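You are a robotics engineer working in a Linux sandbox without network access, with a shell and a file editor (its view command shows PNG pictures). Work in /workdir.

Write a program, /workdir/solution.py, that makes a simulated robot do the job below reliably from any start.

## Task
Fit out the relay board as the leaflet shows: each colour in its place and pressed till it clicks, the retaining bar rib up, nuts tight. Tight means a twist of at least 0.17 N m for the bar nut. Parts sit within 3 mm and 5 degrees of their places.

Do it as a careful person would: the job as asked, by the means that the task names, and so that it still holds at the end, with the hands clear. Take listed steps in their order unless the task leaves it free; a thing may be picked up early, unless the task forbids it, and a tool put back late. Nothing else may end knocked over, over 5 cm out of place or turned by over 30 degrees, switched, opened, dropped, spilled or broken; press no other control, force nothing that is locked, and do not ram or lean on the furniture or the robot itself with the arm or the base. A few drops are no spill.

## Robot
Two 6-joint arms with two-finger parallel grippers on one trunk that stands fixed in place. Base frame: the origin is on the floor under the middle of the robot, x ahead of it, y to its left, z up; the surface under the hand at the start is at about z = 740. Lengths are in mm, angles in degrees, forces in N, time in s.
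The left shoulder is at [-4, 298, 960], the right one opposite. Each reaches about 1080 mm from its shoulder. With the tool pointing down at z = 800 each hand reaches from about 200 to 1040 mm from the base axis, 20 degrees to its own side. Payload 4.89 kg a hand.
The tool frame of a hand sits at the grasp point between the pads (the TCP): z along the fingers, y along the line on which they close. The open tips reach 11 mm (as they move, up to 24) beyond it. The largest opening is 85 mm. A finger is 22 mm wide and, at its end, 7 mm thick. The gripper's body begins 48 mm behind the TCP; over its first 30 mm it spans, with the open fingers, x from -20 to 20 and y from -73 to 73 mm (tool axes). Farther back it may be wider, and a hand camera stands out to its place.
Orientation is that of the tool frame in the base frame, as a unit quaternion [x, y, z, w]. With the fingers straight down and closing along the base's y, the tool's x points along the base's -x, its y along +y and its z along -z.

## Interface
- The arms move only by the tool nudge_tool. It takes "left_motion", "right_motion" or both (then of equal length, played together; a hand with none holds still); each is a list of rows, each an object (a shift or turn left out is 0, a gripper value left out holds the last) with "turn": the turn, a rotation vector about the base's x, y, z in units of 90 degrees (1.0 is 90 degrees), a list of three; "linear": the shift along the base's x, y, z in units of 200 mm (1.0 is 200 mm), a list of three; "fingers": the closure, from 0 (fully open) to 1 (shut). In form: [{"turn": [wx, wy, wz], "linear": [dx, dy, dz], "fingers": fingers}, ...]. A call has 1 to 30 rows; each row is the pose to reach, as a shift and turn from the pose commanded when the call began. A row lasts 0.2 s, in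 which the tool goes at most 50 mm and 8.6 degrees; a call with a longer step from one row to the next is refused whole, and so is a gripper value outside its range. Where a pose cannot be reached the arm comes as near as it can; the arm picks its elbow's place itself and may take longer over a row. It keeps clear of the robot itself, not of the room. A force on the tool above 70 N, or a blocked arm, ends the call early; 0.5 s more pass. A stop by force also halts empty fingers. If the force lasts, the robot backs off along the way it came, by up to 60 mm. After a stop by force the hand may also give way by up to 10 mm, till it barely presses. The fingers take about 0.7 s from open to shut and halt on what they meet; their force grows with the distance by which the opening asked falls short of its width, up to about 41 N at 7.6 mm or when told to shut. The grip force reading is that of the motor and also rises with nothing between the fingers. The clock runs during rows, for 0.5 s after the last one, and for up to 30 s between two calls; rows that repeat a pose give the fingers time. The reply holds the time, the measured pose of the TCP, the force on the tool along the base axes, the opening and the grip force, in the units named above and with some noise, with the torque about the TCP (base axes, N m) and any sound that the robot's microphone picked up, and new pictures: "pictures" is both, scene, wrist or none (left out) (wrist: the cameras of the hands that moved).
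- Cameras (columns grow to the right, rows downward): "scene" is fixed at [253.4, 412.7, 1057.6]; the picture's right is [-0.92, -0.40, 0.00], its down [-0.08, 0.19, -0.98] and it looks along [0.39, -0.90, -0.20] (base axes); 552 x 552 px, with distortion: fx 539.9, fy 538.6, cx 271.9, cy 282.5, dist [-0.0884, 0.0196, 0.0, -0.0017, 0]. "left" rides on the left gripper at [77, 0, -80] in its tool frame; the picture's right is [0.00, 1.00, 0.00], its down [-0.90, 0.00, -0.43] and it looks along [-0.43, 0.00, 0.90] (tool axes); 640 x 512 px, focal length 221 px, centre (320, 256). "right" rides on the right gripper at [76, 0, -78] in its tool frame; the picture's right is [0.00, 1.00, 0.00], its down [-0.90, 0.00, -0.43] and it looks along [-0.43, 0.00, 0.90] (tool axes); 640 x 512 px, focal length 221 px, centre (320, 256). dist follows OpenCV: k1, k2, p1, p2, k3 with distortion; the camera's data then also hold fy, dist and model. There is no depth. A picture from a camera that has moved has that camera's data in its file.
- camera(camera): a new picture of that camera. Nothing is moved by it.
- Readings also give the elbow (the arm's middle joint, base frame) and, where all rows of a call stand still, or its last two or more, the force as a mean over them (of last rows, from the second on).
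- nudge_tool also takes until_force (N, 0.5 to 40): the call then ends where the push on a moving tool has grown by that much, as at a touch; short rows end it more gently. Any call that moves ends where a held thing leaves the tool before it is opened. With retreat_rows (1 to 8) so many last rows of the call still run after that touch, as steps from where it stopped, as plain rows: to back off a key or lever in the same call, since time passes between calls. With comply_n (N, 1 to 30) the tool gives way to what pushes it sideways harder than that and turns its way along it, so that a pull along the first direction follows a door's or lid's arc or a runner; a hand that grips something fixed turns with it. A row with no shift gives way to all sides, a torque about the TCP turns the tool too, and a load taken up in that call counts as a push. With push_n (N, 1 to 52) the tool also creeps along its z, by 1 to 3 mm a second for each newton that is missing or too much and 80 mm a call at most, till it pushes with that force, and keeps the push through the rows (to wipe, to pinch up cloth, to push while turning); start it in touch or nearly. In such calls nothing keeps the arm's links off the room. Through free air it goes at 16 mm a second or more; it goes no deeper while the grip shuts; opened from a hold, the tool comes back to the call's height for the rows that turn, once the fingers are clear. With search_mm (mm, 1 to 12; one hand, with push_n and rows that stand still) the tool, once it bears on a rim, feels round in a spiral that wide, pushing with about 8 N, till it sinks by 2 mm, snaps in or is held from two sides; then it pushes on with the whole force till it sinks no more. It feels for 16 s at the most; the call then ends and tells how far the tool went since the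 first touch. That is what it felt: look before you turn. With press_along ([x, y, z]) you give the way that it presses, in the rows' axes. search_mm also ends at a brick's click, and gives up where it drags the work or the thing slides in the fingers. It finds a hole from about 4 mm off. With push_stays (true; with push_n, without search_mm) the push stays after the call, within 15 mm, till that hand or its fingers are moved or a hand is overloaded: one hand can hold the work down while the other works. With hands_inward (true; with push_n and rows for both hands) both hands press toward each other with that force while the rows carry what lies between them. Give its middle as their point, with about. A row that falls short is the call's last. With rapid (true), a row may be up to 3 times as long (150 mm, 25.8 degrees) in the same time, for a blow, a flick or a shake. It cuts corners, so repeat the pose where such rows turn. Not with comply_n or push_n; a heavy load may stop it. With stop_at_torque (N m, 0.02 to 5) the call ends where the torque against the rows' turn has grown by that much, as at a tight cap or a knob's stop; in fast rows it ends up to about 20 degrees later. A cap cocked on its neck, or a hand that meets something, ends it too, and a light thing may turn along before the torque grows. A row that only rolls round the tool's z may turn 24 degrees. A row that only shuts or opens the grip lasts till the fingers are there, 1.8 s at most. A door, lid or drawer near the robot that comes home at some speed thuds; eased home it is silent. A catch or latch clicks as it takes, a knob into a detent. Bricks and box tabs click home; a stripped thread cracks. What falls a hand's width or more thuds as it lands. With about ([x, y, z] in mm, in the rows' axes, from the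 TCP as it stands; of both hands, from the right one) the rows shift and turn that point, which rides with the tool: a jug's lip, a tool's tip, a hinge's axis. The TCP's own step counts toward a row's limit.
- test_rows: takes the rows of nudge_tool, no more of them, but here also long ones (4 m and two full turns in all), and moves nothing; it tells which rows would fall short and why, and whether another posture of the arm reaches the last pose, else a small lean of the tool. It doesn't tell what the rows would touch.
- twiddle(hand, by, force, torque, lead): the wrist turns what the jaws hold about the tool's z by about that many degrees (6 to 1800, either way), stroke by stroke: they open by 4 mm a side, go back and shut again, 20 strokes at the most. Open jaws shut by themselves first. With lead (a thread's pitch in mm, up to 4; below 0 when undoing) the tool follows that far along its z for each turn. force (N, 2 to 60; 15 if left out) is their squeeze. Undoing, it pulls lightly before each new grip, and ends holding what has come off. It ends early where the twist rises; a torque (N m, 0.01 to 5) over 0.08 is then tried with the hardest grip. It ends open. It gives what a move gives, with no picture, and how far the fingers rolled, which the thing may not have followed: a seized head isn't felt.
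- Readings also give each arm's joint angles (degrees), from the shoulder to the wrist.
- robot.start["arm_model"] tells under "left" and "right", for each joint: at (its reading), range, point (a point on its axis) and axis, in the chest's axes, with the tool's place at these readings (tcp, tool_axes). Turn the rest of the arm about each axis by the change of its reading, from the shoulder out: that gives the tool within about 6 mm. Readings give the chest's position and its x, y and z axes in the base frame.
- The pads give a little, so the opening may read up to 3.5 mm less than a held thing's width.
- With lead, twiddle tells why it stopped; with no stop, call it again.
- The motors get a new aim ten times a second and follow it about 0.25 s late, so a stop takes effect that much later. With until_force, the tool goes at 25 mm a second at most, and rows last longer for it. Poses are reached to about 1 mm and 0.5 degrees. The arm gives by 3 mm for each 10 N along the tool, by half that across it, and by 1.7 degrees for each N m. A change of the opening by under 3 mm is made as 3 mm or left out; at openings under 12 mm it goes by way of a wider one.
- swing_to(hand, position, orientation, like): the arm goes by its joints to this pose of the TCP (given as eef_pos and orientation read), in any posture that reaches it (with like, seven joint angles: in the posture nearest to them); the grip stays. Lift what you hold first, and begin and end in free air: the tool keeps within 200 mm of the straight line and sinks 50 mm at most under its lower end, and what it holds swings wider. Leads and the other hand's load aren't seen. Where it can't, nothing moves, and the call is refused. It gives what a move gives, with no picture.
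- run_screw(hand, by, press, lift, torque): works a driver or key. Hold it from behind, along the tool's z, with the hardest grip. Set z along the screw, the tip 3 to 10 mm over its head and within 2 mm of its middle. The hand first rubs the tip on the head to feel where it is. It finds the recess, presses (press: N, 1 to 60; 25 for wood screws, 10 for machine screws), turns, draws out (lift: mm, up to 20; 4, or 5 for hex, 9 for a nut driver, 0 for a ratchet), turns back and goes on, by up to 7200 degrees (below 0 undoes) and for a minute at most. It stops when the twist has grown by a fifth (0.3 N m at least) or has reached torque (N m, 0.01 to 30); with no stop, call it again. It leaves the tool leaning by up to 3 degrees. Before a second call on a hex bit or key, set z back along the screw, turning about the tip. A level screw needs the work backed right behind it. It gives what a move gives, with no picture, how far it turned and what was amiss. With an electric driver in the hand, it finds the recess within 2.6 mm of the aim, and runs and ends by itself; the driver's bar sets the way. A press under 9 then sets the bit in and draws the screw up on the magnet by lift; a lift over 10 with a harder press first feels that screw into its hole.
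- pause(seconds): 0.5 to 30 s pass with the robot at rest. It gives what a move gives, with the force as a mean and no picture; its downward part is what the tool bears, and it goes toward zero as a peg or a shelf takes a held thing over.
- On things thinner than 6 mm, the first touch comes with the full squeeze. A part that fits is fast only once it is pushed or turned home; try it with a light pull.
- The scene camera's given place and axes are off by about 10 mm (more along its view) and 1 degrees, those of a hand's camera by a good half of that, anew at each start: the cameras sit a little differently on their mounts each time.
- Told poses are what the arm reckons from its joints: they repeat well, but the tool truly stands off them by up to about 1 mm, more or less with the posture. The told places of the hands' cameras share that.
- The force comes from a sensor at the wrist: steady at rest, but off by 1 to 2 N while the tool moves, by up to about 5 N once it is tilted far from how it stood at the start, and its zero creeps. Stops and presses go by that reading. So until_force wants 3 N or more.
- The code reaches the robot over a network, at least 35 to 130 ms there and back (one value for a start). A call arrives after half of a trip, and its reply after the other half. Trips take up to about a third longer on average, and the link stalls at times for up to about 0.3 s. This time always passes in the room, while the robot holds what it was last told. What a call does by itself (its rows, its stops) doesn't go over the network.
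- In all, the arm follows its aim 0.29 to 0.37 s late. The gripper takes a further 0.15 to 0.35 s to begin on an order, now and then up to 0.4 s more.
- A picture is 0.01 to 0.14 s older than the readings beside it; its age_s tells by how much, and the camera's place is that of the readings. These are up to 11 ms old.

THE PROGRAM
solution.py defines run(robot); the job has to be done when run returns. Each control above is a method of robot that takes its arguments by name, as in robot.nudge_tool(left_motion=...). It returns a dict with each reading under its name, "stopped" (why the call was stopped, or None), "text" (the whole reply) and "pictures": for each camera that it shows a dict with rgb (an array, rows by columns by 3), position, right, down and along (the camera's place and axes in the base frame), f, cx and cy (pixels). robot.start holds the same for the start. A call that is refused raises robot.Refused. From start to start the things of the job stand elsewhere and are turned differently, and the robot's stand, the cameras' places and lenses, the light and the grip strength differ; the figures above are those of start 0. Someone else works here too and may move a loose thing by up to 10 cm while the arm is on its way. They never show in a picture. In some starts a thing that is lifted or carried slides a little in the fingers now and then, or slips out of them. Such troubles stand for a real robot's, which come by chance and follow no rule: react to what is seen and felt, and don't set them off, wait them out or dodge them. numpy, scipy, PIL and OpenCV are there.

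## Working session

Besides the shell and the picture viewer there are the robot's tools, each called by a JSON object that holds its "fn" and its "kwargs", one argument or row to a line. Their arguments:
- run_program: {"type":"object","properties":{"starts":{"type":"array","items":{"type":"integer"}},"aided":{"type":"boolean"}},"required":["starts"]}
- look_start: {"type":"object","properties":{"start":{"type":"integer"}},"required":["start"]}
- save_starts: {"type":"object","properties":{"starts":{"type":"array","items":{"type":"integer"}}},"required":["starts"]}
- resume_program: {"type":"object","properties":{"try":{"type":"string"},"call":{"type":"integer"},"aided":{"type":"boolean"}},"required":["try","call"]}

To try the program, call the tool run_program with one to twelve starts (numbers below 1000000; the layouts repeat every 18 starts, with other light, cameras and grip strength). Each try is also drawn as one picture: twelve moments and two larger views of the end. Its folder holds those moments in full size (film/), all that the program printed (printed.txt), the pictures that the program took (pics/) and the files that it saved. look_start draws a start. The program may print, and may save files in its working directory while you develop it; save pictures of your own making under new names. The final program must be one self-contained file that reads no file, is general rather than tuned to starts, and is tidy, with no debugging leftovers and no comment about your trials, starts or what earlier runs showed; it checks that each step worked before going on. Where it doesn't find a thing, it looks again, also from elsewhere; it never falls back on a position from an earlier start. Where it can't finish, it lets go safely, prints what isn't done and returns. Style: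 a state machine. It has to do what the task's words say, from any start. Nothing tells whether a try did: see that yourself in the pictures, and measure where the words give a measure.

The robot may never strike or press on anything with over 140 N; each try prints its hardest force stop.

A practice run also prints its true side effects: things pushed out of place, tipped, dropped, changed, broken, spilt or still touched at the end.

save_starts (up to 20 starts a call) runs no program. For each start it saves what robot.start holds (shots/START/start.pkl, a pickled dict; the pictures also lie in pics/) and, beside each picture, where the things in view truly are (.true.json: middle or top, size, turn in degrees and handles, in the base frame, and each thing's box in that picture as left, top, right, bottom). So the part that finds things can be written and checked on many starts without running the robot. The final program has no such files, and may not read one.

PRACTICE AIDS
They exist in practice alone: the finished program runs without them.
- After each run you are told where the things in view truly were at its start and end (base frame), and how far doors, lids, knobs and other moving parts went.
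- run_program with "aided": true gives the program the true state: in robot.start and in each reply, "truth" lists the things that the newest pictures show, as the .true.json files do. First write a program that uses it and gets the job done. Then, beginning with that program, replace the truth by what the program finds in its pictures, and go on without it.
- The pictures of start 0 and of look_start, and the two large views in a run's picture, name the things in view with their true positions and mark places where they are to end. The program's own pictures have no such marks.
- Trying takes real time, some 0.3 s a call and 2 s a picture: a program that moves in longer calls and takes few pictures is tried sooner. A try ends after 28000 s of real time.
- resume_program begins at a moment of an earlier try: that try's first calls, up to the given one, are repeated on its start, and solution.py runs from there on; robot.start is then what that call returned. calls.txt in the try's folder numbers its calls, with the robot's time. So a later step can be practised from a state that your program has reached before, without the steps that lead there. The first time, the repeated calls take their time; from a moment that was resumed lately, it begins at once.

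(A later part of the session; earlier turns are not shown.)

```bash
cd /workdir && wc -l dev/src/*.py && cat dev/src/10_geometry.py dev/src/20_arm.py
```

```text
  124 dev/src/10_geometry.py
  199 dev/src/20_arm.py
   77 dev/src/30_view.py
  144 dev/src/40_board.py
   47 dev/src/45_colour.py
  143 dev/src/50_parts.py
  103 dev/src/52_fit.py
  183 dev/src/55_map.py
  114 dev/src/60_plan.py
  214 dev/src/65_grips.py
  184 dev/src/70_bench.py
  356 dev/src/80_job.py
 1888 total
"""Fit out the relay board as its leaflet shows.

One arm does the job and the other is parked.  The board is found first and serves to calibrate
the hand camera.  The table is then surveyed, and a state machine takes the leaflet's steps in
their order: look at the part, stand it up on a free spot if it needs that, take it from above,
fit it, and check the result.  Lengths are in mm and angles in degrees; poses are 4 x 4 matrices.
"""
import collections
import functools
import math
from dataclasses import dataclass, field

import cv2
import numpy as np
from scipy import ndimage
from scipy.optimize import least_squares
from scipy.spatial.transform import Rotation


# ---------------------------------------------------------------------------------- geometry

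X, Y, Z = np.eye(3)


class Trouble(Exception):
    """A step did not work."""


def shift(x=0.0, y=0.0, z=0.0):
    """Pure translations; the arguments broadcast."""
    offset = np.stack(np.broadcast_arrays(x, y, z), -1)
    pose = np.tile(np.eye(4), offset.shape[:-1] + (1, 1))
    pose[..., :3, 3] = offset
    return pose


def spin(vector):
    """Pure rotations from rotation vectors."""
    vector = np.asarray(vector, float)
    pose = np.tile(np.eye(4), vector.shape[:-1] + (1, 1))
    matrix = Rotation.from_rotvec(vector.reshape(-1, 3), degrees=True).as_matrix()
    pose[..., :3, :3] = matrix.reshape(vector.shape[:-1] + (3, 3))
    return pose


def turn(axis, angle):
    """Pure rotations about one axis; the angle broadcasts."""
    return spin(np.asarray(angle, float)[..., None] * axis)


def frame(x_axis, y_axis, z_axis, origin):
    pose = shift(*np.moveaxis(np.asarray(origin, float), -1, 0))
    pose[..., :3, :3] = np.stack([x_axis, y_axis, z_axis], -1)
    return pose


def invert(pose):
    return np.linalg.inv(pose)


def place(pose, points):
    """Points (n x 3) carried by one pose or by a stack of poses."""
    return points @ np.swapaxes(pose[..., :3, :3], -1, -2) + pose[..., None, :3, 3]


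def origin(pose):
    return pose[..., :3, 3]


def heading(pose):
    return np.degrees(np.arctan2(pose[..., 1, 0], pose[..., 0, 0]))


def turn_between(first, second):
    """The rotation vector that leads from one pose to the other."""
    return Rotation.from_matrix(second[:3, :3] @ first[:3, :3].T).as_rotvec(degrees=True)


def wrap(angle):
    return (angle + 180) % 360 - 180


def length(vectors):
    return np.linalg.norm(vectors, axis=-1)


def unit(vectors):
    return vectors / np.maximum(length(vectors)[..., None], 1e-9)


def dot(first, second):
    return (first * second).sum(-1)


def grid(*axes):
    """Every combination of the given values, as one array for each axis."""
    return [axis.ravel() for axis in np.meshgrid(*axes, indexing='ij')]


def rectangle(half_x, half_y, z=0.0):
    return np.array([[-half_x, -half_y, z], [half_x, -half_y, z],
                     [half_x, half_y, z], [-half_x, half_y, z]])


def circle(radius, z=0.0, sides=20):
    angles = np.arange(sides) * 2 * np.pi / sides
    return np.c_[radius * np.cos(angles), radius * np.sin(angles), np.full(sides, z)]


def skin(first, second, spacing):
    """Points all over the convex solid that lies between two matching outlines."""
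    def line(a, b):
        return np.linspace(a, b, math.ceil(length(b - a).max() / spacing) + 1)

    patches = [line(line(first[k - 1], first[k]), np.linspace(
        second[k - 1], second[k], len(line(first[k - 1], first[k])))) for k in range(len(first))]
    for outline in (first, second):
        rim = np.vstack([line(outline[k - 1], outline[k]) for k in range(len(outline))])
        patches.append(line(rim, np.broadcast_to(outline.mean(0), rim.shape)))
    points = np.vstack([patch.reshape(-1, 3) for patch in patches])
    return points[np.unique(np.round(points / (0.6 * spacing)), axis=0, return_index=True)[1]]


DOWN = turn(Y, 180.0)


# -------------------------------------------------------------------------------------- arms

FULL_OPENING = 85.0


def tip_reach(opening):
    """How far the fingertips reach beyond the TCP; the fingers ride on 57.5 mm links."""
    return math.sqrt(57.5 ** 2 - (opening / 2 - 5.7) ** 2) - 33.2


def finger_solids(opening):
    """The pads and their backs, each as the two outlines that it lies between."""
    inner, tip = opening / 2, tip_reach(opening)

    def section(half_x, near, far, z):
        return rectangle(half_x, (far - near) / 2, z) + Y * (inner + (near + far) / 2)

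    solids = [(section(11, 0, 7.5, tip), section(11, 0, 7.5, tip - 38)),
              (section(8, 5, 8, tip - 14), section(13.5, 2, 20, tip - 42))]
    return solids + [(a * [1, -1, 1], b * [1, -1, 1]) for a, b in solids]


def body_solids(opening):
    """The finger links and the gripper's body."""
    inner, tip = opening / 2, tip_reach(opening)
    link = (rectangle(19.5, 15.5, tip - 41) + Y * (inner + 16.5), rectangle(19.5, 30, -90) + Y * 39)
    return [link, (link[0] * [1, -1, 1], link[1] * [1, -1, 1]),
            (rectangle(20, 30, -48), rectangle(30, 36, -78)),
            (circle(39, -78, 12), circle(40, -150, 12))]


def camera_solid():
    """The hand camera's case, with room for how differently it may sit."""
    seat = shift(77, 0, -80) @ turn(Y, -25.5)
    return place(seat, rectangle(15, 15, 2)), place(seat, rectangle(15, 15, -38))


@functools.cache
def hand_points(opening):
    """Points all over the fingers, and all over the rest of the hand."""
    return (np.vstack([skin(*solid, 2.5) for solid in finger_solids(opening)]),
            np.vstack([skin(*solid, 8.0) for solid in body_solids(opening) + [camera_solid()]]))


class Arm:
    """One arm: its kinematics, its last readings and its motion."""

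    def __init__(self, robot, hand):
        self.robot, self.hand = robot, hand
        model = robot.start['arm_model'][hand]
        points, axes = np.array(model['point']), np.array(model['axis'])
        self.chest = frame(*np.array(robot.start['chest axes']), robot.start['chest position'])
        self.side = 1.0 if hand == 'right' else -1.0
        self.shoulder = place(self.chest, points[:1])[0]
        self.upper_arm = length(np.cross(points[3] - points[1], axes[1]))
        self.forearm = length(np.cross(points[4] - points[3], axes[1]))
        self.wrist_width = (points[5] - points[4]) @ axes[1]
        self.wrist_length = length(np.cross(points[6] - points[5], axes[6]))
        self.tool_length = (np.array(model['tcp']) - points[5]) @ np.array(model['tool_axes'][2])
        self.offset = (points[5] - points[0]) @ axes[1]
        self.limits = np.array(model['range'])[[0, 1, 3, 4, 5, 6]] + [3.0, -3.0]
        self.limits[2, 0], self.limits[4] = 12.0, (22.0, 158.0)
        self.sounds = []
        self.read(robot.start)
        picture = robot.start['pictures'][hand]
        camera = frame(picture['right'], picture['down'], picture['along'], picture['position'])
        self.told_mount = invert(self.pose) @ camera
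        self.mount = self.told_mount.copy()

    # readings

    def read(self, reply):
        self.reply = reply
        self.pose = shift(*reply[self.hand + '_eef_pos'])
        self.pose[:3, :3] = Rotation.from_quat(reply[self.hand + '_orientation']).as_matrix()
        self.opening = reply[self.hand + '_opening']
        self.sounds += [line for line in reply.get('text', '').splitlines() if line.startswith('heard')]
        return reply

    def view(self):
        """The hand camera's picture in the last reply."""
        picture = self.reply['pictures'][self.hand]
        axes = np.c_[picture['right'], picture['down'], picture['along']]
        tool = self.pose.copy()
        tool[:3, :3] = Rotation.from_matrix(axes @ self.told_mount[:3, :3].T).as_matrix()
        return View(picture, tool, self.mount, self.opening)

    # kinematics

    def wrist_axes(self, position, direction):
        """The wrist's centre, the axis of the pitch joints and the axis of joint 5."""
        centre = position - self.tool_length * direction
        out = centre - self.shoulder
        radius = np.maximum(length(out[..., :2]), abs(self.offset) + 1)
        bearing = np.arctan2(out[..., 1], out[..., 0]) - np.arcsin(self.offset / radius)
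        pitch_axis = np.stack([-np.sin(bearing), np.cos(bearing), 0 * bearing], -1)
        return centre, pitch_axis, unit(np.cross(pitch_axis, direction))

    def solve(self, pose):
        """Joint angles, whether they are in range, and points along the links."""
        direction = pose[..., :3, 2]
        centre, pitch_axis, back = self.wrist_axes(origin(pose), direction)
        ahead = np.cross(pitch_axis, Z)
        wrist_2 = centre + self.wrist_length * back
        wrist_1 = wrist_2 - self.wrist_width * pitch_axis
        out, up = dot(wrist_1 - self.shoulder, ahead), (wrist_1 - self.shoulder)[..., 2]
        cosine = (out ** 2 + up ** 2 - self.upper_arm ** 2 - self.forearm ** 2) / (
            2 * self.upper_arm * self.forearm)
        bend = np.arccos(np.clip(cosine, -1, 1))
        lift = np.arctan2(out, up) - np.arctan2(
            self.forearm * np.sin(bend), self.upper_arm + self.forearm * np.cos(bend))
        roll = np.arctan2(dot(np.cross(back, pose[..., :3, 0]), direction),
                          dot(back, pose[..., :3, 0]))
        joints = np.degrees(np.stack([
            self.side * np.arctan2(ahead[..., 1], ahead[..., 0]), lift, bend,
            lift + bend + np.arctan2(-back[..., 2], -dot(back, ahead)),
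            np.arccos(np.clip(self.side * dot(pitch_axis, direction), -1, 1)),
            self.side * roll], -1))
        in_range = ((joints > self.limits[:, 0]) & (joints < self.limits[:, 1])).all(-1)
        elbow = wrist_1 - self.forearm * (np.sin(lift + bend)[..., None] * ahead
                                          + np.cos(lift + bend)[..., None] * Z)
        cap = wrist_1 - 20 * self.side * pitch_axis
        links = np.concatenate([
            np.linspace(elbow, wrist_1, 8, axis=-2), np.linspace(cap, wrist_2, 4, axis=-2),
            np.linspace(wrist_2 + 10 * back, centre - 10 * back, 4, axis=-2),
            np.linspace(centre - 20 * direction, centre + 70 * direction, 3, axis=-2)], -2)
        return joints, in_range & (cosine < 1), links

    def blend(self, first, second, fractions):
        """Poses between two poses: straight for the TCP, and even for the last joint."""
        t = np.asarray(fractions, float)[:, None]
        position = origin(first) * (1 - t) + origin(second) * t
        axis = np.cross(first[:3, 2], second[:3, 2])
        angle = math.degrees(math.atan2(length(axis), first[:3, 2] @ second[:3, 2]))
        direction = turn(unit(axis), angle * t[:, 0])[:, :3, :3] @ first[:3, 2]
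        rolls = self.solve(np.array([first, second]))[0][:, 5]
        roll = np.radians(self.side * (rolls[0] * (1 - t) + rolls[1] * t))
        back = self.wrist_axes(position, direction)[2]
        x_axis = np.cos(roll) * back + np.sin(roll) * np.cross(direction, back)
        return frame(x_axis, np.cross(direction, x_axis), direction, position)

    def trace(self, first, second, step, angle=7.5):
        """The poses after the first up to the second, in steps no longer than those given."""
        fine = self.blend(first, second, np.linspace(0, 1, 13))
        sweep = 12 * max(length(turn_between(a, b)) for a, b in zip(fine, fine[1:]))
        count = max(math.ceil(max(length(origin(second) - origin(first)) / step, sweep / angle)), 1)
        return self.blend(first, second, np.arange(1, count + 1) / count)

    # motion

    def call(self, poses, fingers=None, **options):
        """One call of nudge_tool; the poses count from the pose that was last read."""
        rows = [{'linear': ((origin(pose) - origin(self.pose)) / 200).tolist(),
                 'turn': (turn_between(self.pose, pose) / 90).tolist()} for pose in poses]
        if fingers is not None:
            rows = [dict(row, fingers=fingers) for row in rows]
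        return self.read(self.robot.nudge_tool(**{self.hand + '_motion': rows}, **options))

    def follow(self, poses, opening=None, look=False):
        """Go through poses, a row for each.  With look, come to rest and return a view."""
        poses = list(poses) + [poses[-1]] * (2 if look else 0)
        fingers = None if opening is None else closure(opening)
        while poses:
            count = len(poses) if len(poses) <= 23 else min(22, len(poses) - 4)
            batch, poses = poses[:count], poses[count:]
            options = {'pictures': 'wrist'} if look and not poses else {}
            reply = self.call(batch, fingers, **options)
            if reply['stopped']:
                raise Trouble('a move was stopped: ' + reply['stopped'])
            if length(origin(self.pose) - origin(batch[-1])) > 12:
                raise Trouble('a move fell short')
        return self.view() if look else None

    def move(self, pose, step=12.0, **options):
        """A straight move."""
        return self.follow(self.trace(self.pose, pose, step), **options)

    def set_fingers(self, opening):
        self.call([self.pose] * 3, closure(opening))

    def feel(self, pose, step, force):
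        """Go toward a pose until something is met, and tell whether that happened."""
        poses = self.trace(self.pose, pose, max(step, length(origin(pose) - origin(self.pose)) / 29))
        return bool(self.call(poses, until_force=force)['stopped'])

    def press(self, force, search):
        """Feel for the way in below the tool, and push down."""
        self.call([self.pose] * 5, push_n=force, search_mm=search, press_along=[0, 0, -1])

    def twiddle(self, angle, torque, lead):
        reply = self.robot.twiddle(hand=self.hand, by=angle, force=15, torque=torque, lead=lead)
        return self.read(reply)['stopped']


def closure(opening):
    return float(np.interp(opening, [0, 17.1, 27.9, 42, 63.9, FULL_OPENING],
                           [1, 0.8, 0.67, 0.5, 0.25, 0]))
```

```bash
cd /workdir && cat dev/src/00* dev/src/30_view.py dev/src/40_board.py dev/src/45_colour.py
```

```text
# ------------------------------------------------------------------------------------- views

def sample(image, pixels, fill=0.0):
    """An image's values at fractional pixels of any shape."""
    flat = pixels.reshape(-1, 2).astype(np.float32)
    padded = np.pad(flat, ((0, 1024 - len(flat) % 1024), (0, 0))).reshape(-1, 1024, 2)
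    values = cv2.remap(image, padded, None, cv2.INTER_LINEAR, borderValue=(fill,) * 4)
    return values.reshape(-1, *image.shape[2:])[:len(flat)].reshape(
        pixels.shape[:-1] + image.shape[2:])


def fill_hull(image, pixels, value):
    """Paint the convex hull of fractional pixels."""
    hull = cv2.convexHull(np.round(np.clip(pixels, -5000, 5000) * 16).astype(np.int32))
    cv2.fillConvexPoly(image, hull, value, cv2.LINE_8, 4)


def disc(radius):
    size = 2 * int(round(radius)) + 1
    return cv2.getStructuringElement(cv2.MORPH_ELLIPSE, (size, size))


class View:
    """A picture from a hand camera, with the pose of the tool that carried it."""

    def __init__(self, picture, tool, mount, opening, palette=None):
        self.rgb = np.asarray(picture['rgb'], np.float32)
        self.focal = picture['f']
        self.centre = np.array([picture['cx'], picture['cy']]) - 0.5
        self.tool, self.opening, self.palette = tool, opening, palette
        self.likenesses = {}
        self.set_mount(mount)

    def set_mount(self, mount):
        """Place the camera on the tool, and work out which pixels the hand leaves free."""
        self.camera = self.tool @ mount
        self.eye = origin(self.camera)
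        hand = np.zeros(self.rgb.shape[:2], np.uint8)
        for solid in finger_solids(self.opening) + body_solids(self.opening):
            fill_hull(hand, self.project(place(self.tool, np.vstack(solid))), 1)
        self.free = 1 - cv2.dilate(hand, disc(4)).astype(np.float32)

    def project(self, points, camera=None):
        camera = self.camera if camera is None else camera
        local = (points - origin(camera)) @ camera[:3, :3]
        return self.focal * local[..., :2] / np.maximum(local[..., 2:], 1.0) + self.centre

    def sees(self, points):
        return sample(self.free, self.project(points)) > 0.99

    @property
    def rays(self):
        """The direction in which each pixel looks."""
        rows, columns = np.indices(self.rgb.shape[:2], np.float32)
        local = np.stack([columns - self.centre[0], rows - self.centre[1], 0 * rows + self.focal], -1)
        return unit(local) @ self.camera[:3, :3].T

    def smooth(self):
        return cv2.GaussianBlur(self.rgb, (0, 0), 0.7)

    def tones(self):
        """The picture on a scale on which edges count alike in light and in shade."""
        tones = np.sqrt(self.smooth / self.palette.white + 0.02)
        return 2.5 * tones - 1.5 * tones.mean(-1, keepdims=True)

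    def likeness(self, colour):
        if colour not in self.likenesses:
            self.likenesses[colour] = self.palette.likeness(self.smooth, colour).astype(np.float32)
        return self.likenesses[colour]

    def part_maps(self, colour):
        """How much each pixel looks like a colour, and how little like the table."""
        return cv2.merge([self.likeness(colour), 1 - self.likeness('table')])


# ------------------------------------------------------------------------------------- board
# The board's frame lies on the middle of its face, with x toward the relays and y to the left.

TABLE_LEVEL = 740.0      # as told; it is measured before anything is taken
BOARD_HEIGHT = 14.0
BOARD_HALF = (77.0, 130.0)
CIRCUIT_HALF = (70.0, 118.0)
RIM_HEIGHT, RIM_WIDTH = 6.5, 3.2
RIM_REFLECTION = 4.0     # the rims seem to reach this far into the glossy face
STUD_HEIGHT = 62.0
STUDS = [np.array([42.2, y, 0.0]) for y in (108.0, -108.0)]


@dataclass
class Socket:
    name: str
    centre: np.ndarray
    half: tuple


SOCKETS = [Socket(f'{letter}{k + 1}', np.array([x, ((count - 1) / 2 - k) * pitch, 0]), half)
           for letter, count, x, pitch, half in (('K', 4, 42.2, 48.0, (15.0, 11.9)),
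                                                 ('F', 3, -4.7, 55.0, (8.1, 13.0)),
                                                 ('X', 4, -47.4, 52.0, (8.8, 13.2)))
           for k in range(count)]


def board_guesses(views, middle, span, level, cell, count=1):
    """The likeliest poses of the board, each with how well its green face matches there."""
    steps = np.arange(-span, span + 1, cell)
    points = np.stack(np.meshgrid(middle[0] + steps, middle[1] + steps, [level]), -1)[:, :, 0]
    total, seen = 0.0, 0.0
    for view in views:
        pixels = view.project(points)
        red, green, blue = np.moveaxis(sample(view.rgb, pixels), -1, 0)
        weight = sample(view.free, pixels) * (green > 30) / length(points - view.eye) ** 4
        total, seen = total + weight * (green - (red + blue) / 2) / (green + 10), seen + weight
    greenness = total / np.maximum(seen, 1e-20)
    greenness[seen == 0] = np.median(greenness[seen > 0])
    greenness = np.clip(greenness, -0.05, 0.5).astype(np.float32)
    half = int(160 / cell)
    best = np.full(greenness.shape, -1.0)
    best_angle = np.zeros(greenness.shape)
    for angle in np.arange(-180.0, 180.0, cell):
        pattern = np.full((2 * half + 1,) * 2, 0.13, np.float32)
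        layers = [(rectangle(*BOARD_HALF), 0.0), (rectangle(*CIRCUIT_HALF), 0.35)]
        for socket in SOCKETS:
            layers += [(rectangle(*socket.half) + socket.centre, 0.0),
                       (rectangle(*np.subtract(socket.half, 4.5)) + socket.centre, 0.3)]
        for outline, value in layers:
            fill_hull(pattern, place(turn(Z, angle), outline)[:, :2] / cell + half, value)
        padded = np.pad(greenness, half, constant_values=np.median(greenness))
        match = cv2.matchTemplate(padded, cv2.GaussianBlur(pattern, (0, 0), 1.0),
                                  cv2.TM_CCOEFF_NORMED)
        best_angle[match > best] = angle
        best = np.maximum(best, match)
    guesses = []
    for _ in range(count):
        index = np.unravel_index(best.argmax(), best.shape)
        guesses.append((shift(*points[index]) @ turn(Z, best_angle[index]), best[index]))
        best[length(points - points[index]) < 120] = -1
    return guesses


def match_socket(view, board, socket, reach):
    """The pixel of an empty socket's middle, and how well the picture matches there."""
    pose, fine = board @ shift(*socket.centre), 6
    inner = np.subtract(socket.half, RIM_WIDTH)
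    rings = [place(pose, rectangle(*half, z)) for half in (socket.half, inner)
             for z in (-RIM_REFLECTION, RIM_HEIGHT)]
    pixels = view.project(np.array(rings))
    low = np.floor(pixels.min((0, 1))).astype(int) - 3
    size = np.ceil(pixels.max((0, 1))).astype(int) + 4 - low
    window = (slice(low[1] - reach, low[1] + size[1] + reach),
              slice(low[0] - reach, low[0] + size[0] + reach))
    if (low < reach).any() or (low + size + reach > view.rgb.shape[1::-1]).any() \
            or view.free[window].min() < 1:
        return None, 0.0
    outer_foot, outer_top, inner_foot, inner_top = (pixels - low + 0.5) * fine - 0.5
    pattern = np.ones(size[::-1] * fine, np.float32)
    for first, second, shade in ((outer_foot, outer_top, 0.0), (inner_foot, inner_top, 0.0),
                                 (outer_top, inner_top, 0.4)):
        for k in range(4):
            fill_hull(pattern, np.array([first[k - 1], first[k], second[k], second[k - 1]]), shade)
    pattern = cv2.GaussianBlur(cv2.resize(pattern, size, interpolation=cv2.INTER_AREA), (0, 0), 1.2)
    match = cv2.matchTemplate(view.rgb[window][..., 1].copy(), pattern, cv2.TM_CCOEFF_NORMED)
    row, column = np.unravel_index(match.argmax(), match.shape)
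    if not (0 < row < 2 * reach and 0 < column < 2 * reach):
        return None, 0.0
    peak = [at + 0.5 * (before - after) / (before - 2 * top + after) for at, (before, top, after)
            in ((column, match[row, column - 1:column + 2]), (row, match[row - 1:row + 2, column]))]
    return view.project(origin(pose) + Z * RIM_HEIGHT / 2) + peak - reach, match.max()


def socket_sightings(view, board, reach):
    """The empty sockets that a view shows well: their middles on the board, and their pixels."""
    matches = [(socket, *match_socket(view, board, socket, reach)) for socket in SOCKETS]
    good = [(socket.centre + Z * RIM_HEIGHT / 2, pixel) for socket, pixel, quality in matches
            if quality > 0.6]
    return np.reshape([g[0] for g in good], (-1, 3)), np.reshape([g[1] for g in good], (-1, 2))


def board_in_view(view, board, reach=7):
    """The board's pose as one view has it, and on how many sockets that rests."""
    for reach in (reach, 3):
        points, pixels = socket_sightings(view, board, reach)
        if len(points) < 4:
            return board, 0

        def moved(change, start=board):
            return start @ shift(*change[:3]) @ turn(Z, change[3])

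        fit = least_squares(lambda c: (view.project(place(moved(c), points)) - pixels).ravel(),
                            np.zeros(4), loss='cauchy', f_scale=0.7)
        board = moved(fit.x)
    return board, int((length(fit.fun.reshape(-1, 2)) < 1.5).sum())


def calibrate(views, boards, mount, level=None):
    """The camera's mount and the board's pose that agree best with all views of the sockets,
    and with the board's level if that has been felt."""
    board, start = boards[0], mount
    for _ in range(3):
        sightings = [socket_sightings(view, own, 3) for view, own in zip(views, boards)]

        def moved(change, mount=mount, board=board):
            return (mount @ shift(*change[:3]) @ spin(change[3:6]),
                    board @ shift(*change[6:9]) @ turn(Z, change[9]))

        def errors(change):
            seat, pose = moved(change)
            misses = [(view.project(place(pose, points), view.tool @ seat) - pixels).ravel()
                      for view, (points, pixels) in zip(views, sightings)]
            felt = np.full(30, 0.0 if level is None else origin(pose)[2] - level)
            return np.concatenate(misses + [(origin(seat) - origin(start)) / 40, felt])

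        fit = least_squares(errors, np.zeros(10), loss='soft_l1', f_scale=0.4)
        mount, board = moved(fit.x)
        for view in views:
            view.set_mount(mount)
        boards = [board] * len(views)
    return mount, board


# ----------------------------------------------------------------------------------- colours

HUES = {'red': 3.0, 'brown': 22.0, 'orange': 24.0, 'yellow': 45.0, 'green': 110.0, 'blue': 221.0}
TABLE_COLOUR = np.array([0.878, 1.0, 0.905])


def ramp(value, zero, one):
    return np.clip((value - zero) / (one - zero), 0, 1)


def chroma(rgb):
    """Hue and colourfulness as a complex number; glare changes neither."""
    red, green, blue = np.moveaxis(rgb, -1, 0)
    return red - (green + blue) / 2 + 0.866j * (green - blue)


class Palette:
    """Tells colours apart in the light of the day, which the table round the board shows."""

    def __init__(self, views, board):
        x, y = grid(np.arange(-200.0, 170, 8), np.arange(-300.0, 300, 8))
        points = place(board, np.c_[x, y, 0 * x - BOARD_HEIGHT][(abs(x) > 95) | (abs(y) > 150)])
        table = np.median(np.vstack([sample(view.rgb, view.project(points[view.sees(points)]))
                                     for view in views]), 0)
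        self.white = (table / TABLE_COLOUR).astype(np.float32)

    def likeness(self, rgb, colour):
        """How much each pixel looks like a colour, from 0 to 1."""
        rgb = rgb / self.white
        light, colourful = rgb.mean(-1), chroma(rgb)
        tint = colourful / (light + 0.01)
        noise = 0.008 / (light + 0.02)
        if colour == 'table':
            off = abs(tint - chroma(TABLE_COLOUR) / TABLE_COLOUR.mean())
            return ramp(off - noise, 0.075, 0.035) * ramp(light, 0.22, 0.36)
        if colour == 'white':
            return ramp(abs(tint - (0.065 + 0.085j)), 0.095, 0.05) * ramp(light, 0.35, 0.55)
        if colour not in HUES:
            dark, bright = {'black': (-1, 0.72), 'grey': (0.5, 1.7), 'metal': (0.35, 9)}[colour]
            return (ramp(abs(tint) - noise, 0.08, 0.035) * ramp(light - dark, 0, 0.15)
                    * ramp(bright - light, 0, 0.15))
        off = abs(wrap(np.degrees(np.angle(colourful)) - HUES[colour]))
        like = ramp(off, 15, 8) * ramp(abs(tint), 0.17, 0.28)
        vivid = ramp(np.maximum(abs(tint) / 0.85, abs(colourful) / 0.66), 0.88, 1.1)
        return like * {'orange': vivid, 'brown': 1 - vivid}.get(colour, 1)cat: 'dev/src/00*': No such file or directory
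```

```bash
cd /workdir && cat dev/src/50_parts.py dev/src/52_fit.py dev/src/55_map.py
```

```text
# ------------------------------------------------------------------------------------- parts
# A part's frame lies on the middle of its underside as it is fitted: z up, and y across its
# wide side.

def prism(outline, low, high):
    return outline + Z * low, outline + Z * high


class Shape:
    """Convex solids, each either in the part's own colour or in some other."""

    def __init__(self, own, other=()):
        self.solids = list(own) + list(other)
        self.own = np.arange(len(self.solids)) < len(own)
        self.corners = np.vstack([np.vstack(solid) for solid in self.solids])
        self.middle = (self.corners.min(0) + self.corners.max(0)) / 2
        self.radius = length(self.corners - self.middle).max()
        self.planes, edges = [], []
        for low, high in self.solids:
            outward = unit(np.cross(np.roll(low, -1, 0) - low, Z))
            self.planes.append((np.vstack([outward, -Z, Z]),
                                np.r_[dot(outward, low), -low[0, 2], high[0, 2]]))
            for k in range(len(low)):
                for a, b, faces in ((low[k - 1], low[k], (outward[k - 1], -Z)),
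                                    (high[k - 1], high[k], (outward[k - 1], Z)),
                                    (low[k], high[k], (outward[k - 1], outward[k]))):
                    count = round(length(b - a) / max(2.0, self.radius / 30))
                    edges += [(a + (b - a) * (n + 0.5) / count, unit(b - a), *faces)
                              for n in range(count)]
        self.edges = np.array(edges)
        self.surface = np.vstack([skin(*solid, 3.0) for solid in self.solids])

    def cast(self, eye, points):
        """Where the rays from an eye through points first meet the shape (1 is at the point),
        and which solid they meet."""
        depths = []
        for normals, offsets in self.planes:
            rate = (points - eye) @ normals.T + 1e-9
            reach = (offsets - normals @ eye) / rate
            enter = np.where(rate < 0, reach, -np.inf).max(1)
            depths.append(np.where(enter < np.where(rate > 0, reach, np.inf).min(1), enter, np.inf))
        return np.min(depths, 0), np.argmin(depths, 0)

    def visible_edges(self, eye):
        """Points on the outline and on the sharp edges that an eye sees, and their directions."""
        points, along, first, second = np.moveaxis(self.edges, 1, 0)
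        facing = np.array([dot(eye - points, first), dot(eye - points, second)]) > 0
        drawn = (facing[0] != facing[1]) | facing.all(0) & (dot(first, second) < 0.5)
        drawn[drawn] = self.cast(eye, points[drawn])[0] > 1 - 0.4 / length(eye - self.middle)
        return points[drawn], along[drawn]


@dataclass(eq=False)
class Kind:
    name: str
    shape: Shape
    size: tuple          # width along x and y of what the fingers hold, and the height of its top
    grip_from: float     # the height at which that begins
    tips: float          # the height of the fingertips on it while it is fitted
    rating: float        # what a true sighting of it is rated at the least
    round: bool = False

    def middle(self, pose):
        return place(pose, self.shape.middle[None])[..., 0, :]

    def rests(self):
        """The poses in which it can rest on a level face, with its middle over the origin, and
        for each the turn after which it looks the same."""
        ways = [(X, 0, 180), (Y, -90, 360), (X, 90, 360), (X, 180, 180)]
        if self.round:
            ways = [(X, 0, 0), (Y, -90, 180)]
        poses = [turn(axis, angle) @ shift(*-self.shape.middle) for axis, angle, _ in ways]
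        return [(shift(z=-place(pose, self.shape.corners)[:, 2].min()) @ pose, way[2])
                for pose, way in zip(poses, ways)]

    def turns(self):
        """The turns after which it looks the same."""
        turns = turn(Z, np.arange(0.0, 360, 15 if self.round else 180))
        return np.concatenate([turns, shift(z=self.size[2]) @ turn(X, 180) @ turns]
                              if self.round else [turns])


def plug(name, size, base, tips, rating):
    """A part with a body and, under it, a narrower base that goes into the socket."""
    shape = Shape([prism(rectangle(size[0] / 2, size[1] / 2), base[2], size[2])],
                  [prism(rectangle(base[0] / 2, base[1] / 2), 0, base[2])])
    return Kind(name, shape, size, base[2], tips, rating)


def tube(name, diameter, height, bore, tips, rating):
    shape = Shape([prism(circle(diameter / 2), 0, height)],
                  [prism(circle(bore / 2, sides=8), -0.05, height + 0.05)])
    return Kind(name, shape, (diameter, diameter, height), 0.0, tips, rating, True)


PLATE_THICKNESS = 5.0
RELAY = plug('relay', (21.0, 28.0, 40.5), (17.0, 23.5, 7.0), 19.0, 1.08)
FUSE = plug('fuse', (13.0, 25.0, 26.5), (9.5, 20.0, 7.0), 12.0, 1.0)
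TERMINAL = plug('terminal', (16.0, 23.0, 23.5), (11.0, 20.0, 7.0), 11.0, 0.85)
PILLAR = tube('pillar', 16.0, 45.0, 6.6, 24.0, 0.95)
NUT = tube('nut', 24.4, 16.0, 5.4, 3.0, 0.8)
BAR = Kind('bar', Shape(
    [prism(rectangle(120, 12), 0, PLATE_THICKNESS), prism(rectangle(70, 7), PLATE_THICKNESS, 14)],
    [prism(circle(4.0, sides=8) + X * x, -0.05, PLATE_THICKNESS + 0.05) for x in (-108, 108)]),
    (140.0, 14.0, 14.0), PLATE_THICKNESS, 6.5, 0.85)
BOARD_SHAPE = Shape([prism(rectangle(*BOARD_HALF), -BOARD_HEIGHT, 0)]
                    + [prism(rectangle(*s.half) + s.centre, 0, RIM_HEIGHT) for s in SOCKETS]
                    + [prism(circle(3.5, sides=8) + stud, 0, STUD_HEIGHT) for stud in STUDS])


@dataclass(eq=False)
class Step:
    """A part that the leaflet asks for, and its place on the board."""
    name: str
    kind: Kind
    colour: str
    place: np.ndarray
    entry: float         # how far above its place it first meets the board

    def __str__(self):
        return f'{self.colour} {self.kind.name} {self.name}'


def leaflet():
    """The leaflet's steps, in their order."""
    plugs = ([(RELAY, colour) for colour in ('orange', 'blue', 'blue', 'orange')]
             + [(FUSE, colour) for colour in ('red', 'yellow', 'brown')]
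             + [(TERMINAL, colour) for colour in ('green', 'green', 'grey', 'green')])
    steps = [Step('in ' + socket.name, kind, colour,
                  shift(*socket.centre) @ turn(Z, 90 * (kind is RELAY)), RIM_HEIGHT)
             for socket, (kind, colour) in zip(SOCKETS, plugs)]
    studs = list(zip(('on the left stud', 'on the right stud'), STUDS))
    steps += [Step(name, PILLAR, 'white', shift(*stud), STUD_HEIGHT) for name, stud in studs]
    level = PILLAR.size[2]
    steps += [Step('on the pillars', BAR, 'metal', shift(STUDS[0][0], 0, level) @ turn(Z, 90),
                   STUD_HEIGHT - level)]
    level += PLATE_THICKNESS
    return steps + [Step(name, NUT, 'black', shift(*stud + Z * level), STUD_HEIGHT - level)
                    for name, stud in studs]


# ---------------------------------------------------------------------- finding parts in views

class Match:
    """Rates poses of a part against one view, by edges and by colours.  What is visible is
    worked out once, so the poses must be near the one that is given."""

    # What the part's colour, and any colour but the table's, count for: round the part, on its
    # other solids and on its own.
    COLOUR_WEIGHTS = np.array([[-1.0, -0.4], [-0.5, 1.0], [1.0, 0.0]])

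    def __init__(self, view, kind, colour, pose):
        self.view, self.maps = view, view.part_maps(colour)
        shape = kind.shape
        eye = place(invert(pose), view.eye[None])[0]
        points, along = shape.visible_edges(eye)
        seen = view.sees(place(pose, points))
        self.edges = points[seen]
        run = (view.project(place(pose, self.edges + along[seen]))
               - view.project(place(pose, self.edges)))
        self.across = 0.8 * unit(run)[:, ::-1] * [1, -1]
        self.edge_weights = length(run) / max(length(run).sum(), 1e-9)

        ahead = unit(shape.middle - eye)
        first = unit(np.cross(ahead, np.eye(3)[abs(ahead).argmin()] if kind is not BAR else X))
        axes = np.array([first, np.cross(ahead, first)])
        flat = (shape.corners - eye) @ axes.T * (
            length(shape.middle - eye) / ((shape.corners - eye) @ ahead))[:, None]
        steps = [np.arange(low - 5, high + 5, 2.2) for low, high in zip(flat.min(0), flat.max(0))]
        points = shape.middle + np.stack(grid(*steps), -1) @ axes
        depth, solid = shape.cast(eye, points)
        hit = np.isfinite(depth)
        points[hit] = eye + (points[hit] - eye) * depth[hit, None]
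        near = ndimage.binary_dilation(hit.reshape(len(steps[0]), -1), iterations=2).ravel()
        seen = near & view.sees(place(pose, points))
        self.share = (hit & seen).sum() / hit.sum()
        self.points = points[seen]
        role = (1 * hit + (hit & shape.own[solid]))[seen]
        self.weights = self.COLOUR_WEIGHTS[role].ravel() / max((role > 0).sum(), 1)

    def edge_strength(self, poses):
        pixels = self.view.project(place(poses, self.edges))
        step = length(sample(self.view.tones, pixels + self.across)
                      - sample(self.view.tones, pixels - self.across))
        return step / (step + 0.1) @ self.edge_weights

    def colour_fit(self, poses):
        values = sample(self.maps, self.view.project(place(poses, self.points)))
        return values.reshape(poses.shape[:-2] + (-1,)) @ self.weights

    def __call__(self, poses):
        return self.edge_strength(poses) + 0.7 * self.colour_fit(poses)


def rate(matches, poses):
    """The mean rating of poses over several views, each by how much of the part it shows."""
    return sum(match.share * match(poses) for match in matches) / max(
        sum(match.share for match in matches), 0.3)


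def refine(views, kind, colour, pose, spread, axes=np.eye(4), rounds=9, floor=0.0):
    """Search round a pose for the best one that stays above a floor.  The spread gives how far
    to shift along the given axes and to turn about them."""
    random = np.random.default_rng(0)
    free = np.flatnonzero(spread)
    pivot = shift(*place(pose, kind.shape.middle[None])[0] - origin(axes)) @ axes
    count = 30 + 25 * len(free)

    def moved(values):
        change = np.zeros(values.shape[:-1] + (6,))
        change[..., free] = values
        return pivot @ shift(*change.T[:3]) @ spin(change[..., 3:]) @ invert(pivot) @ pose

    mean, cover = np.zeros(len(free)), np.diag(np.square(spread)[free]).astype(float)
    for step in range(rounds):
        if step % 3 == 0:
            matches = [Match(view, kind, colour, moved(mean)) for view in views]
        values = np.vstack([mean, random.multivariate_normal(mean, cover, count)])
        poses = moved(values)
        sunk = np.maximum(floor - place(poses, kind.shape.corners)[..., 2].min(-1), 0)
        best = values[np.argsort(0.1 * sunk - rate(matches, poses))[:count // 7]]
        cover = 0.25 * cover + 0.75 * (best - mean).T @ (best - mean) / len(best)
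        mean = best.mean(0)
    return moved(mean), float(rate(matches, moved(mean)))


def fit_resting(views, kind, colour, spot):
    """The best pose of a part that rests near a spot, and its rating."""
    x, y = grid(*[np.arange(-6.0, 7, 2)] * 2)
    guesses = []
    for rest, period in kind.rests:
        for yaw in np.arange(0, max(period, 1), 15):
            pose = shift(*spot) @ turn(Z, yaw) @ rest
            matches = [Match(view, kind, colour, pose) for view in views[:2]]
            ratings = rate(matches, shift(x, y) @ pose)
            best = ratings.argmax()
            guesses.append((ratings[best], shift(x[best], y[best]) @ pose, period))
    guesses.sort(key=lambda guess: -guess[0])
    fits = [refine(views[:2], kind, colour, pose, (1.5, 1.5, 0, 0, 0, 6 * (period > 0)), rounds=4)
            + (period,) for _, pose, period in guesses[:5]]
    pose, _, period = max(fits, key=lambda fit: fit[1])
    return refine(views, kind, colour, pose, (0.8, 0.8, 0, 0, 0, 2 * (period > 0)), rounds=6)


# ------------------------------------------------------------------------------- the table top
# Maps have cells of 1 mm.  Their frame is the board's, lowered to the table.

MAP_LOW = np.array([-420, -560])
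MAP_SIZE = np.array([920, 1360])
UNSEEN = 270
LEAFLET_SLOPE = 1.8
LEVELS = (0, 3, 6, 10, 14, 18, 22, 27, 32, 38, 45, 52, 60, 70, 82, 96, 115, 140, 170, 210)


def footprint(points, margin=0):
    """The cells under the hull of some points."""
    cells = np.zeros(MAP_SIZE, np.uint8)
    fill_hull(cells, (points[:, :2] - MAP_LOW)[:, ::-1], 1)
    return cv2.dilate(cells, disc(margin)) > 0


def paint(heights, shape, pose):
    """Raise a map to the top of a shape."""
    corners = place(pose, shape.corners)[:, :2]
    low = np.clip(np.floor(corners.min(0)).astype(int) - MAP_LOW, 0, MAP_SIZE - 1)
    high = np.clip(np.ceil(corners.max(0)).astype(int) - MAP_LOW, 0, MAP_SIZE - 1) + 1
    x, y = grid(*[np.arange(a, b) for a, b in zip(low, high)])
    far = 1e6
    eye = np.r_[corners.mean(0), far]
    depth = shape.cast(place(invert(pose), eye[None])[0],
                       place(invert(pose), np.c_[x + MAP_LOW[0], y + MAP_LOW[1], 0 * x]))[0]
    heights[x, y] = np.maximum(heights[x, y], np.clip(np.round(far * (1 - depth)), 0, UNSEEN))


class TableMap:
    """How high things on the table can be at the most: nothing stands where a camera has seen
    through to the bare table."""

    def __init__(self, table):
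        self.table = table
        self.heights = np.full(MAP_SIZE, UNSEEN, np.int16)
        self.bare = np.zeros(MAP_SIZE, bool)

    def homography(self, view, level):
        """From the map's columns and rows at a level to a view's pixels."""
        lens = np.array([[view.focal, 0, view.centre[0], 0], [0, view.focal, view.centre[1], 0],
                         [0, 0, 1, 0]])
        cells = np.array([[0, 1, MAP_LOW[0]], [1, 0, MAP_LOW[1]], [0, 0, level], [0, 0, 1]])
        return lens @ invert(view.camera) @ self.table @ cells

    def to_map(self, view, mask, level):
        return cv2.warpPerspective(mask, self.homography(view, level), tuple(MAP_SIZE[::-1]),
                                   flags=cv2.INTER_NEAREST | cv2.WARP_INVERSE_MAP) > 0

    def update(self, view, known):
        """Lower the map where a view shows bare table, and raise it where the view shows
        something that neither the map nor the known heights account for."""
        height = view.eye[2] - origin(self.table)[2]
        levels = [level for level in LEVELS if level < height - 25]
        usable = (view.free > 0.99) & (-view.rays[..., 2] > max(height / 480, 0.4))
        table = view.likeness('table')
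        clear = cv2.medianBlur((usable & (table > 0.85)).astype(np.uint8), 3)
        patches = ndimage.label(cv2.morphologyEx(clear, cv2.MORPH_OPEN, disc(1)))[0]
        clear = ((patches > 0) & (np.bincount(patches.ravel())[patches] > 1500)).astype(np.uint8)
        for level in levels[::-1]:
            seen = self.to_map(view, clear, level)
            self.heights[seen & (self.heights > level)] = level
        self.bare |= seen
        standing = np.maximum(self.heights, known)
        hidden = np.zeros_like(clear)
        for level in levels:
            hidden |= cv2.warpPerspective((standing > level).astype(np.uint8),
                                          self.homography(view, level), clear.shape[::-1],
                                          flags=cv2.INTER_NEAREST)
        new = usable & (table < 0.2) & (cv2.dilate(hidden, disc(4)) == 0)
        new = cv2.morphologyEx(new.astype(np.uint8), cv2.MORPH_OPEN, disc(3))
        for level in levels if new.any() else ():
            if 0 < level <= PILLAR.size[2]:
                self.heights[self.to_map(view, new, level) & (self.heights < level)] = level

    def find_bounds(self):
        """Work out the table's front edge, the walls beside it and the foot of the leaflets."""
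        x, y = (np.arange(size) + low for size, low in zip(MAP_SIZE, MAP_LOW))
        self.front = x[self.bare.sum(1) > 100][0]
        rows = self.bare[(x > self.front) & (x < 150)]
        right, left = y[rows.argmax(1)], y[::-1][rows[:, ::-1].argmax(1)]
        self.walls = tuple(
            np.median(edge) + 12 * side if np.percentile(abs(edge - np.median(edge)), 70) < 3
            else 5000.0 * side for edge, side in ((right, -1), (left, 1)))
        covered = ~ndimage.maximum_filter1d(self.bare, 61, axis=0, origin=-30) & (x > 120)[:, None]
        foot = ndimage.median_filter(x[covered.argmax(0)], 101)
        self.ceiling = np.where(x[:, None] > foot, 8 + LEAFLET_SLOPE * (x[:, None] - foot), UNSEEN)
        inside = (y > np.median(right)) & (y < np.median(left))
        self.open_top = (x[:, None] > self.front) & (x[:, None] < foot) & inside
        beside = (y < self.walls[0] + 16) | (y > self.walls[1] - 16)
        self.ceiling[(x[:, None] < self.front + 3) | beside] = 0
        self.ceiling = np.minimum(self.ceiling, UNSEEN).astype(np.int16)


def evidence(views, table, colour, levels, cell):
    """A coarse map of how much the views agree on a colour at any of some levels."""
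    x, y = np.meshgrid(*[np.arange(0, size, cell) + low for size, low in zip(MAP_SIZE, MAP_LOW)],
                       indexing='ij')
    layers = []
    for level in levels:
        points = place(table, np.stack([x, y, 0 * x + level], -1))
        total, seen = 0.0, (520.0 / 200) ** -4
        for view in views:
            pixels = view.project(points)
            weight = sample(view.free, pixels) * (length(points - view.eye) / 200) ** -4
            total, seen = total + weight * sample(view.likeness(colour), pixels), seen + weight
        layers.append(total / seen)
    return np.max(layers, 0).astype(np.float32)


def views_of(views, point, count, radius=22.0):
    """The views that show a place best, and from different sides."""
    ring = point + circle(radius, sides=6)
    ranks = {view: length(view.eye - point) + 0.5 * length((view.eye - point)[:2])
             + 300 * (1 - view.sees(ring).mean()) for view in views if view.sees(point[None])[0]}
    chosen = []
    while ranks and len(chosen) < count:
        chosen.append(min(ranks, key=ranks.get))
        del ranks[chosen[-1]]
        for view in ranks:
            ranks[view] += 100 * (unit(view.eye - point) @ unit(chosen[-1].eye - point) > 0.97)
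    return chosen


def find_parts(views, table, kind, colour, where, count, level=0.0):
    """The poses of up to so many parts of a kind that rest on a level, in those cells of the map."""
    cell = 3
    top = place(kind.rests[0 if kind.round else 1][0], kind.shape.corners)[:, 2].max()
    found = evidence(views, table, colour, level + np.array([11, top - 2]), cell)
    found = (cv2.GaussianBlur(found, (0, 0), 4 / cell)
             - cv2.morphologyEx(found, cv2.MORPH_OPEN, np.ones((1, 66 // cell))))
    found *= where[::cell, ::cell]
    cells = np.moveaxis(np.indices(found.shape), 0, -1) * cell + MAP_LOW
    fits = []
    for _ in range(count + 7):
        if found.max() < (0.25 if len(fits) < count else 0.6):
            break
        near = length(cells - cells.reshape(-1, 2)[found.argmax()]) < kind.shape.radius
        spot = place(table, np.r_[cells[near & (found > 0.7 * found.max())].mean(0), level][None])[0]
        found[near] = 0
        best = views_of(views, spot + Z * top / 2, 3)
        pose, rating = fit_resting(best, kind, colour, spot) if best else (None, 0.0)
        if rating > kind.rating:
            fits.append((pose, rating))
            found[footprint(place(invert(table) @ pose, kind.shape.corners), 8)[::cell, ::cell]] = 0
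    poses = []
    for pose, _ in sorted(fits, key=lambda fit: -fit[1]):
        if all(length(kind.middle(pose) - kind.middle(other)) > 14 for other in poses):
            poses.append(pose)
    return poses[:count]


def find_bar(views, table, where):
    """The bar's pose and its rating.  It may rest at a slant, or rolled onto an edge."""
    cell, half = 3, 45
    found = evidence(views, table, 'metal', (10, 22), cell)
    best, best_angle = np.zeros(found.shape), np.zeros(found.shape)
    for angle in np.arange(0.0, 180, 2):
        pattern = np.zeros((2 * half + 1,) * 2, np.float32)
        for outline, value in ((rectangle(130, 26), -0.4), (rectangle(118, 12), 1.0)):
            fill_hull(pattern, place(turn(Z, angle), outline)[:, 1::-1] / cell + half, value)
        match = cv2.filter2D(found, -1, pattern / (pattern > 0).sum()) * where[::cell, ::cell]
        best_angle[match > best] = angle
        best = np.maximum(best, match)
    fits = []
    for _ in range(3):
        peak = np.unravel_index(best.argmax(), best.shape)
        if best[peak] < 0.2 or fits and fits[0][1] > BAR.rating:
            break
        pose = table @ shift(*np.multiply(peak, cell) + MAP_LOW, 9) @ turn(Z, best_angle[peak])
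        fits.append(fit_bar(views_of(views, origin(pose), 5, 110), pose, origin(table)[2]))
        best[length(np.moveaxis(np.indices(best.shape), 0, -1) - peak) * cell < 40] = 0
    return max(fits, key=lambda fit: fit[1], default=(None, 0.0))


def fit_bar(views, pose, level):
    fits = [refine(views, BAR, 'metal', pose @ shift(z=7) @ turn(X, roll) @ shift(z=-7),
                   (5, 3, 5, 8, 2.5, 1.2), pose, 9, level) for roll in (0, 35, -35)]
    pose = max(fits, key=lambda fit: fit[1])[0]
    return refine(views, BAR, 'metal', pose, (1.5, 1, 1.5, 5, 0.7, 0.4), pose, 12, level)
```

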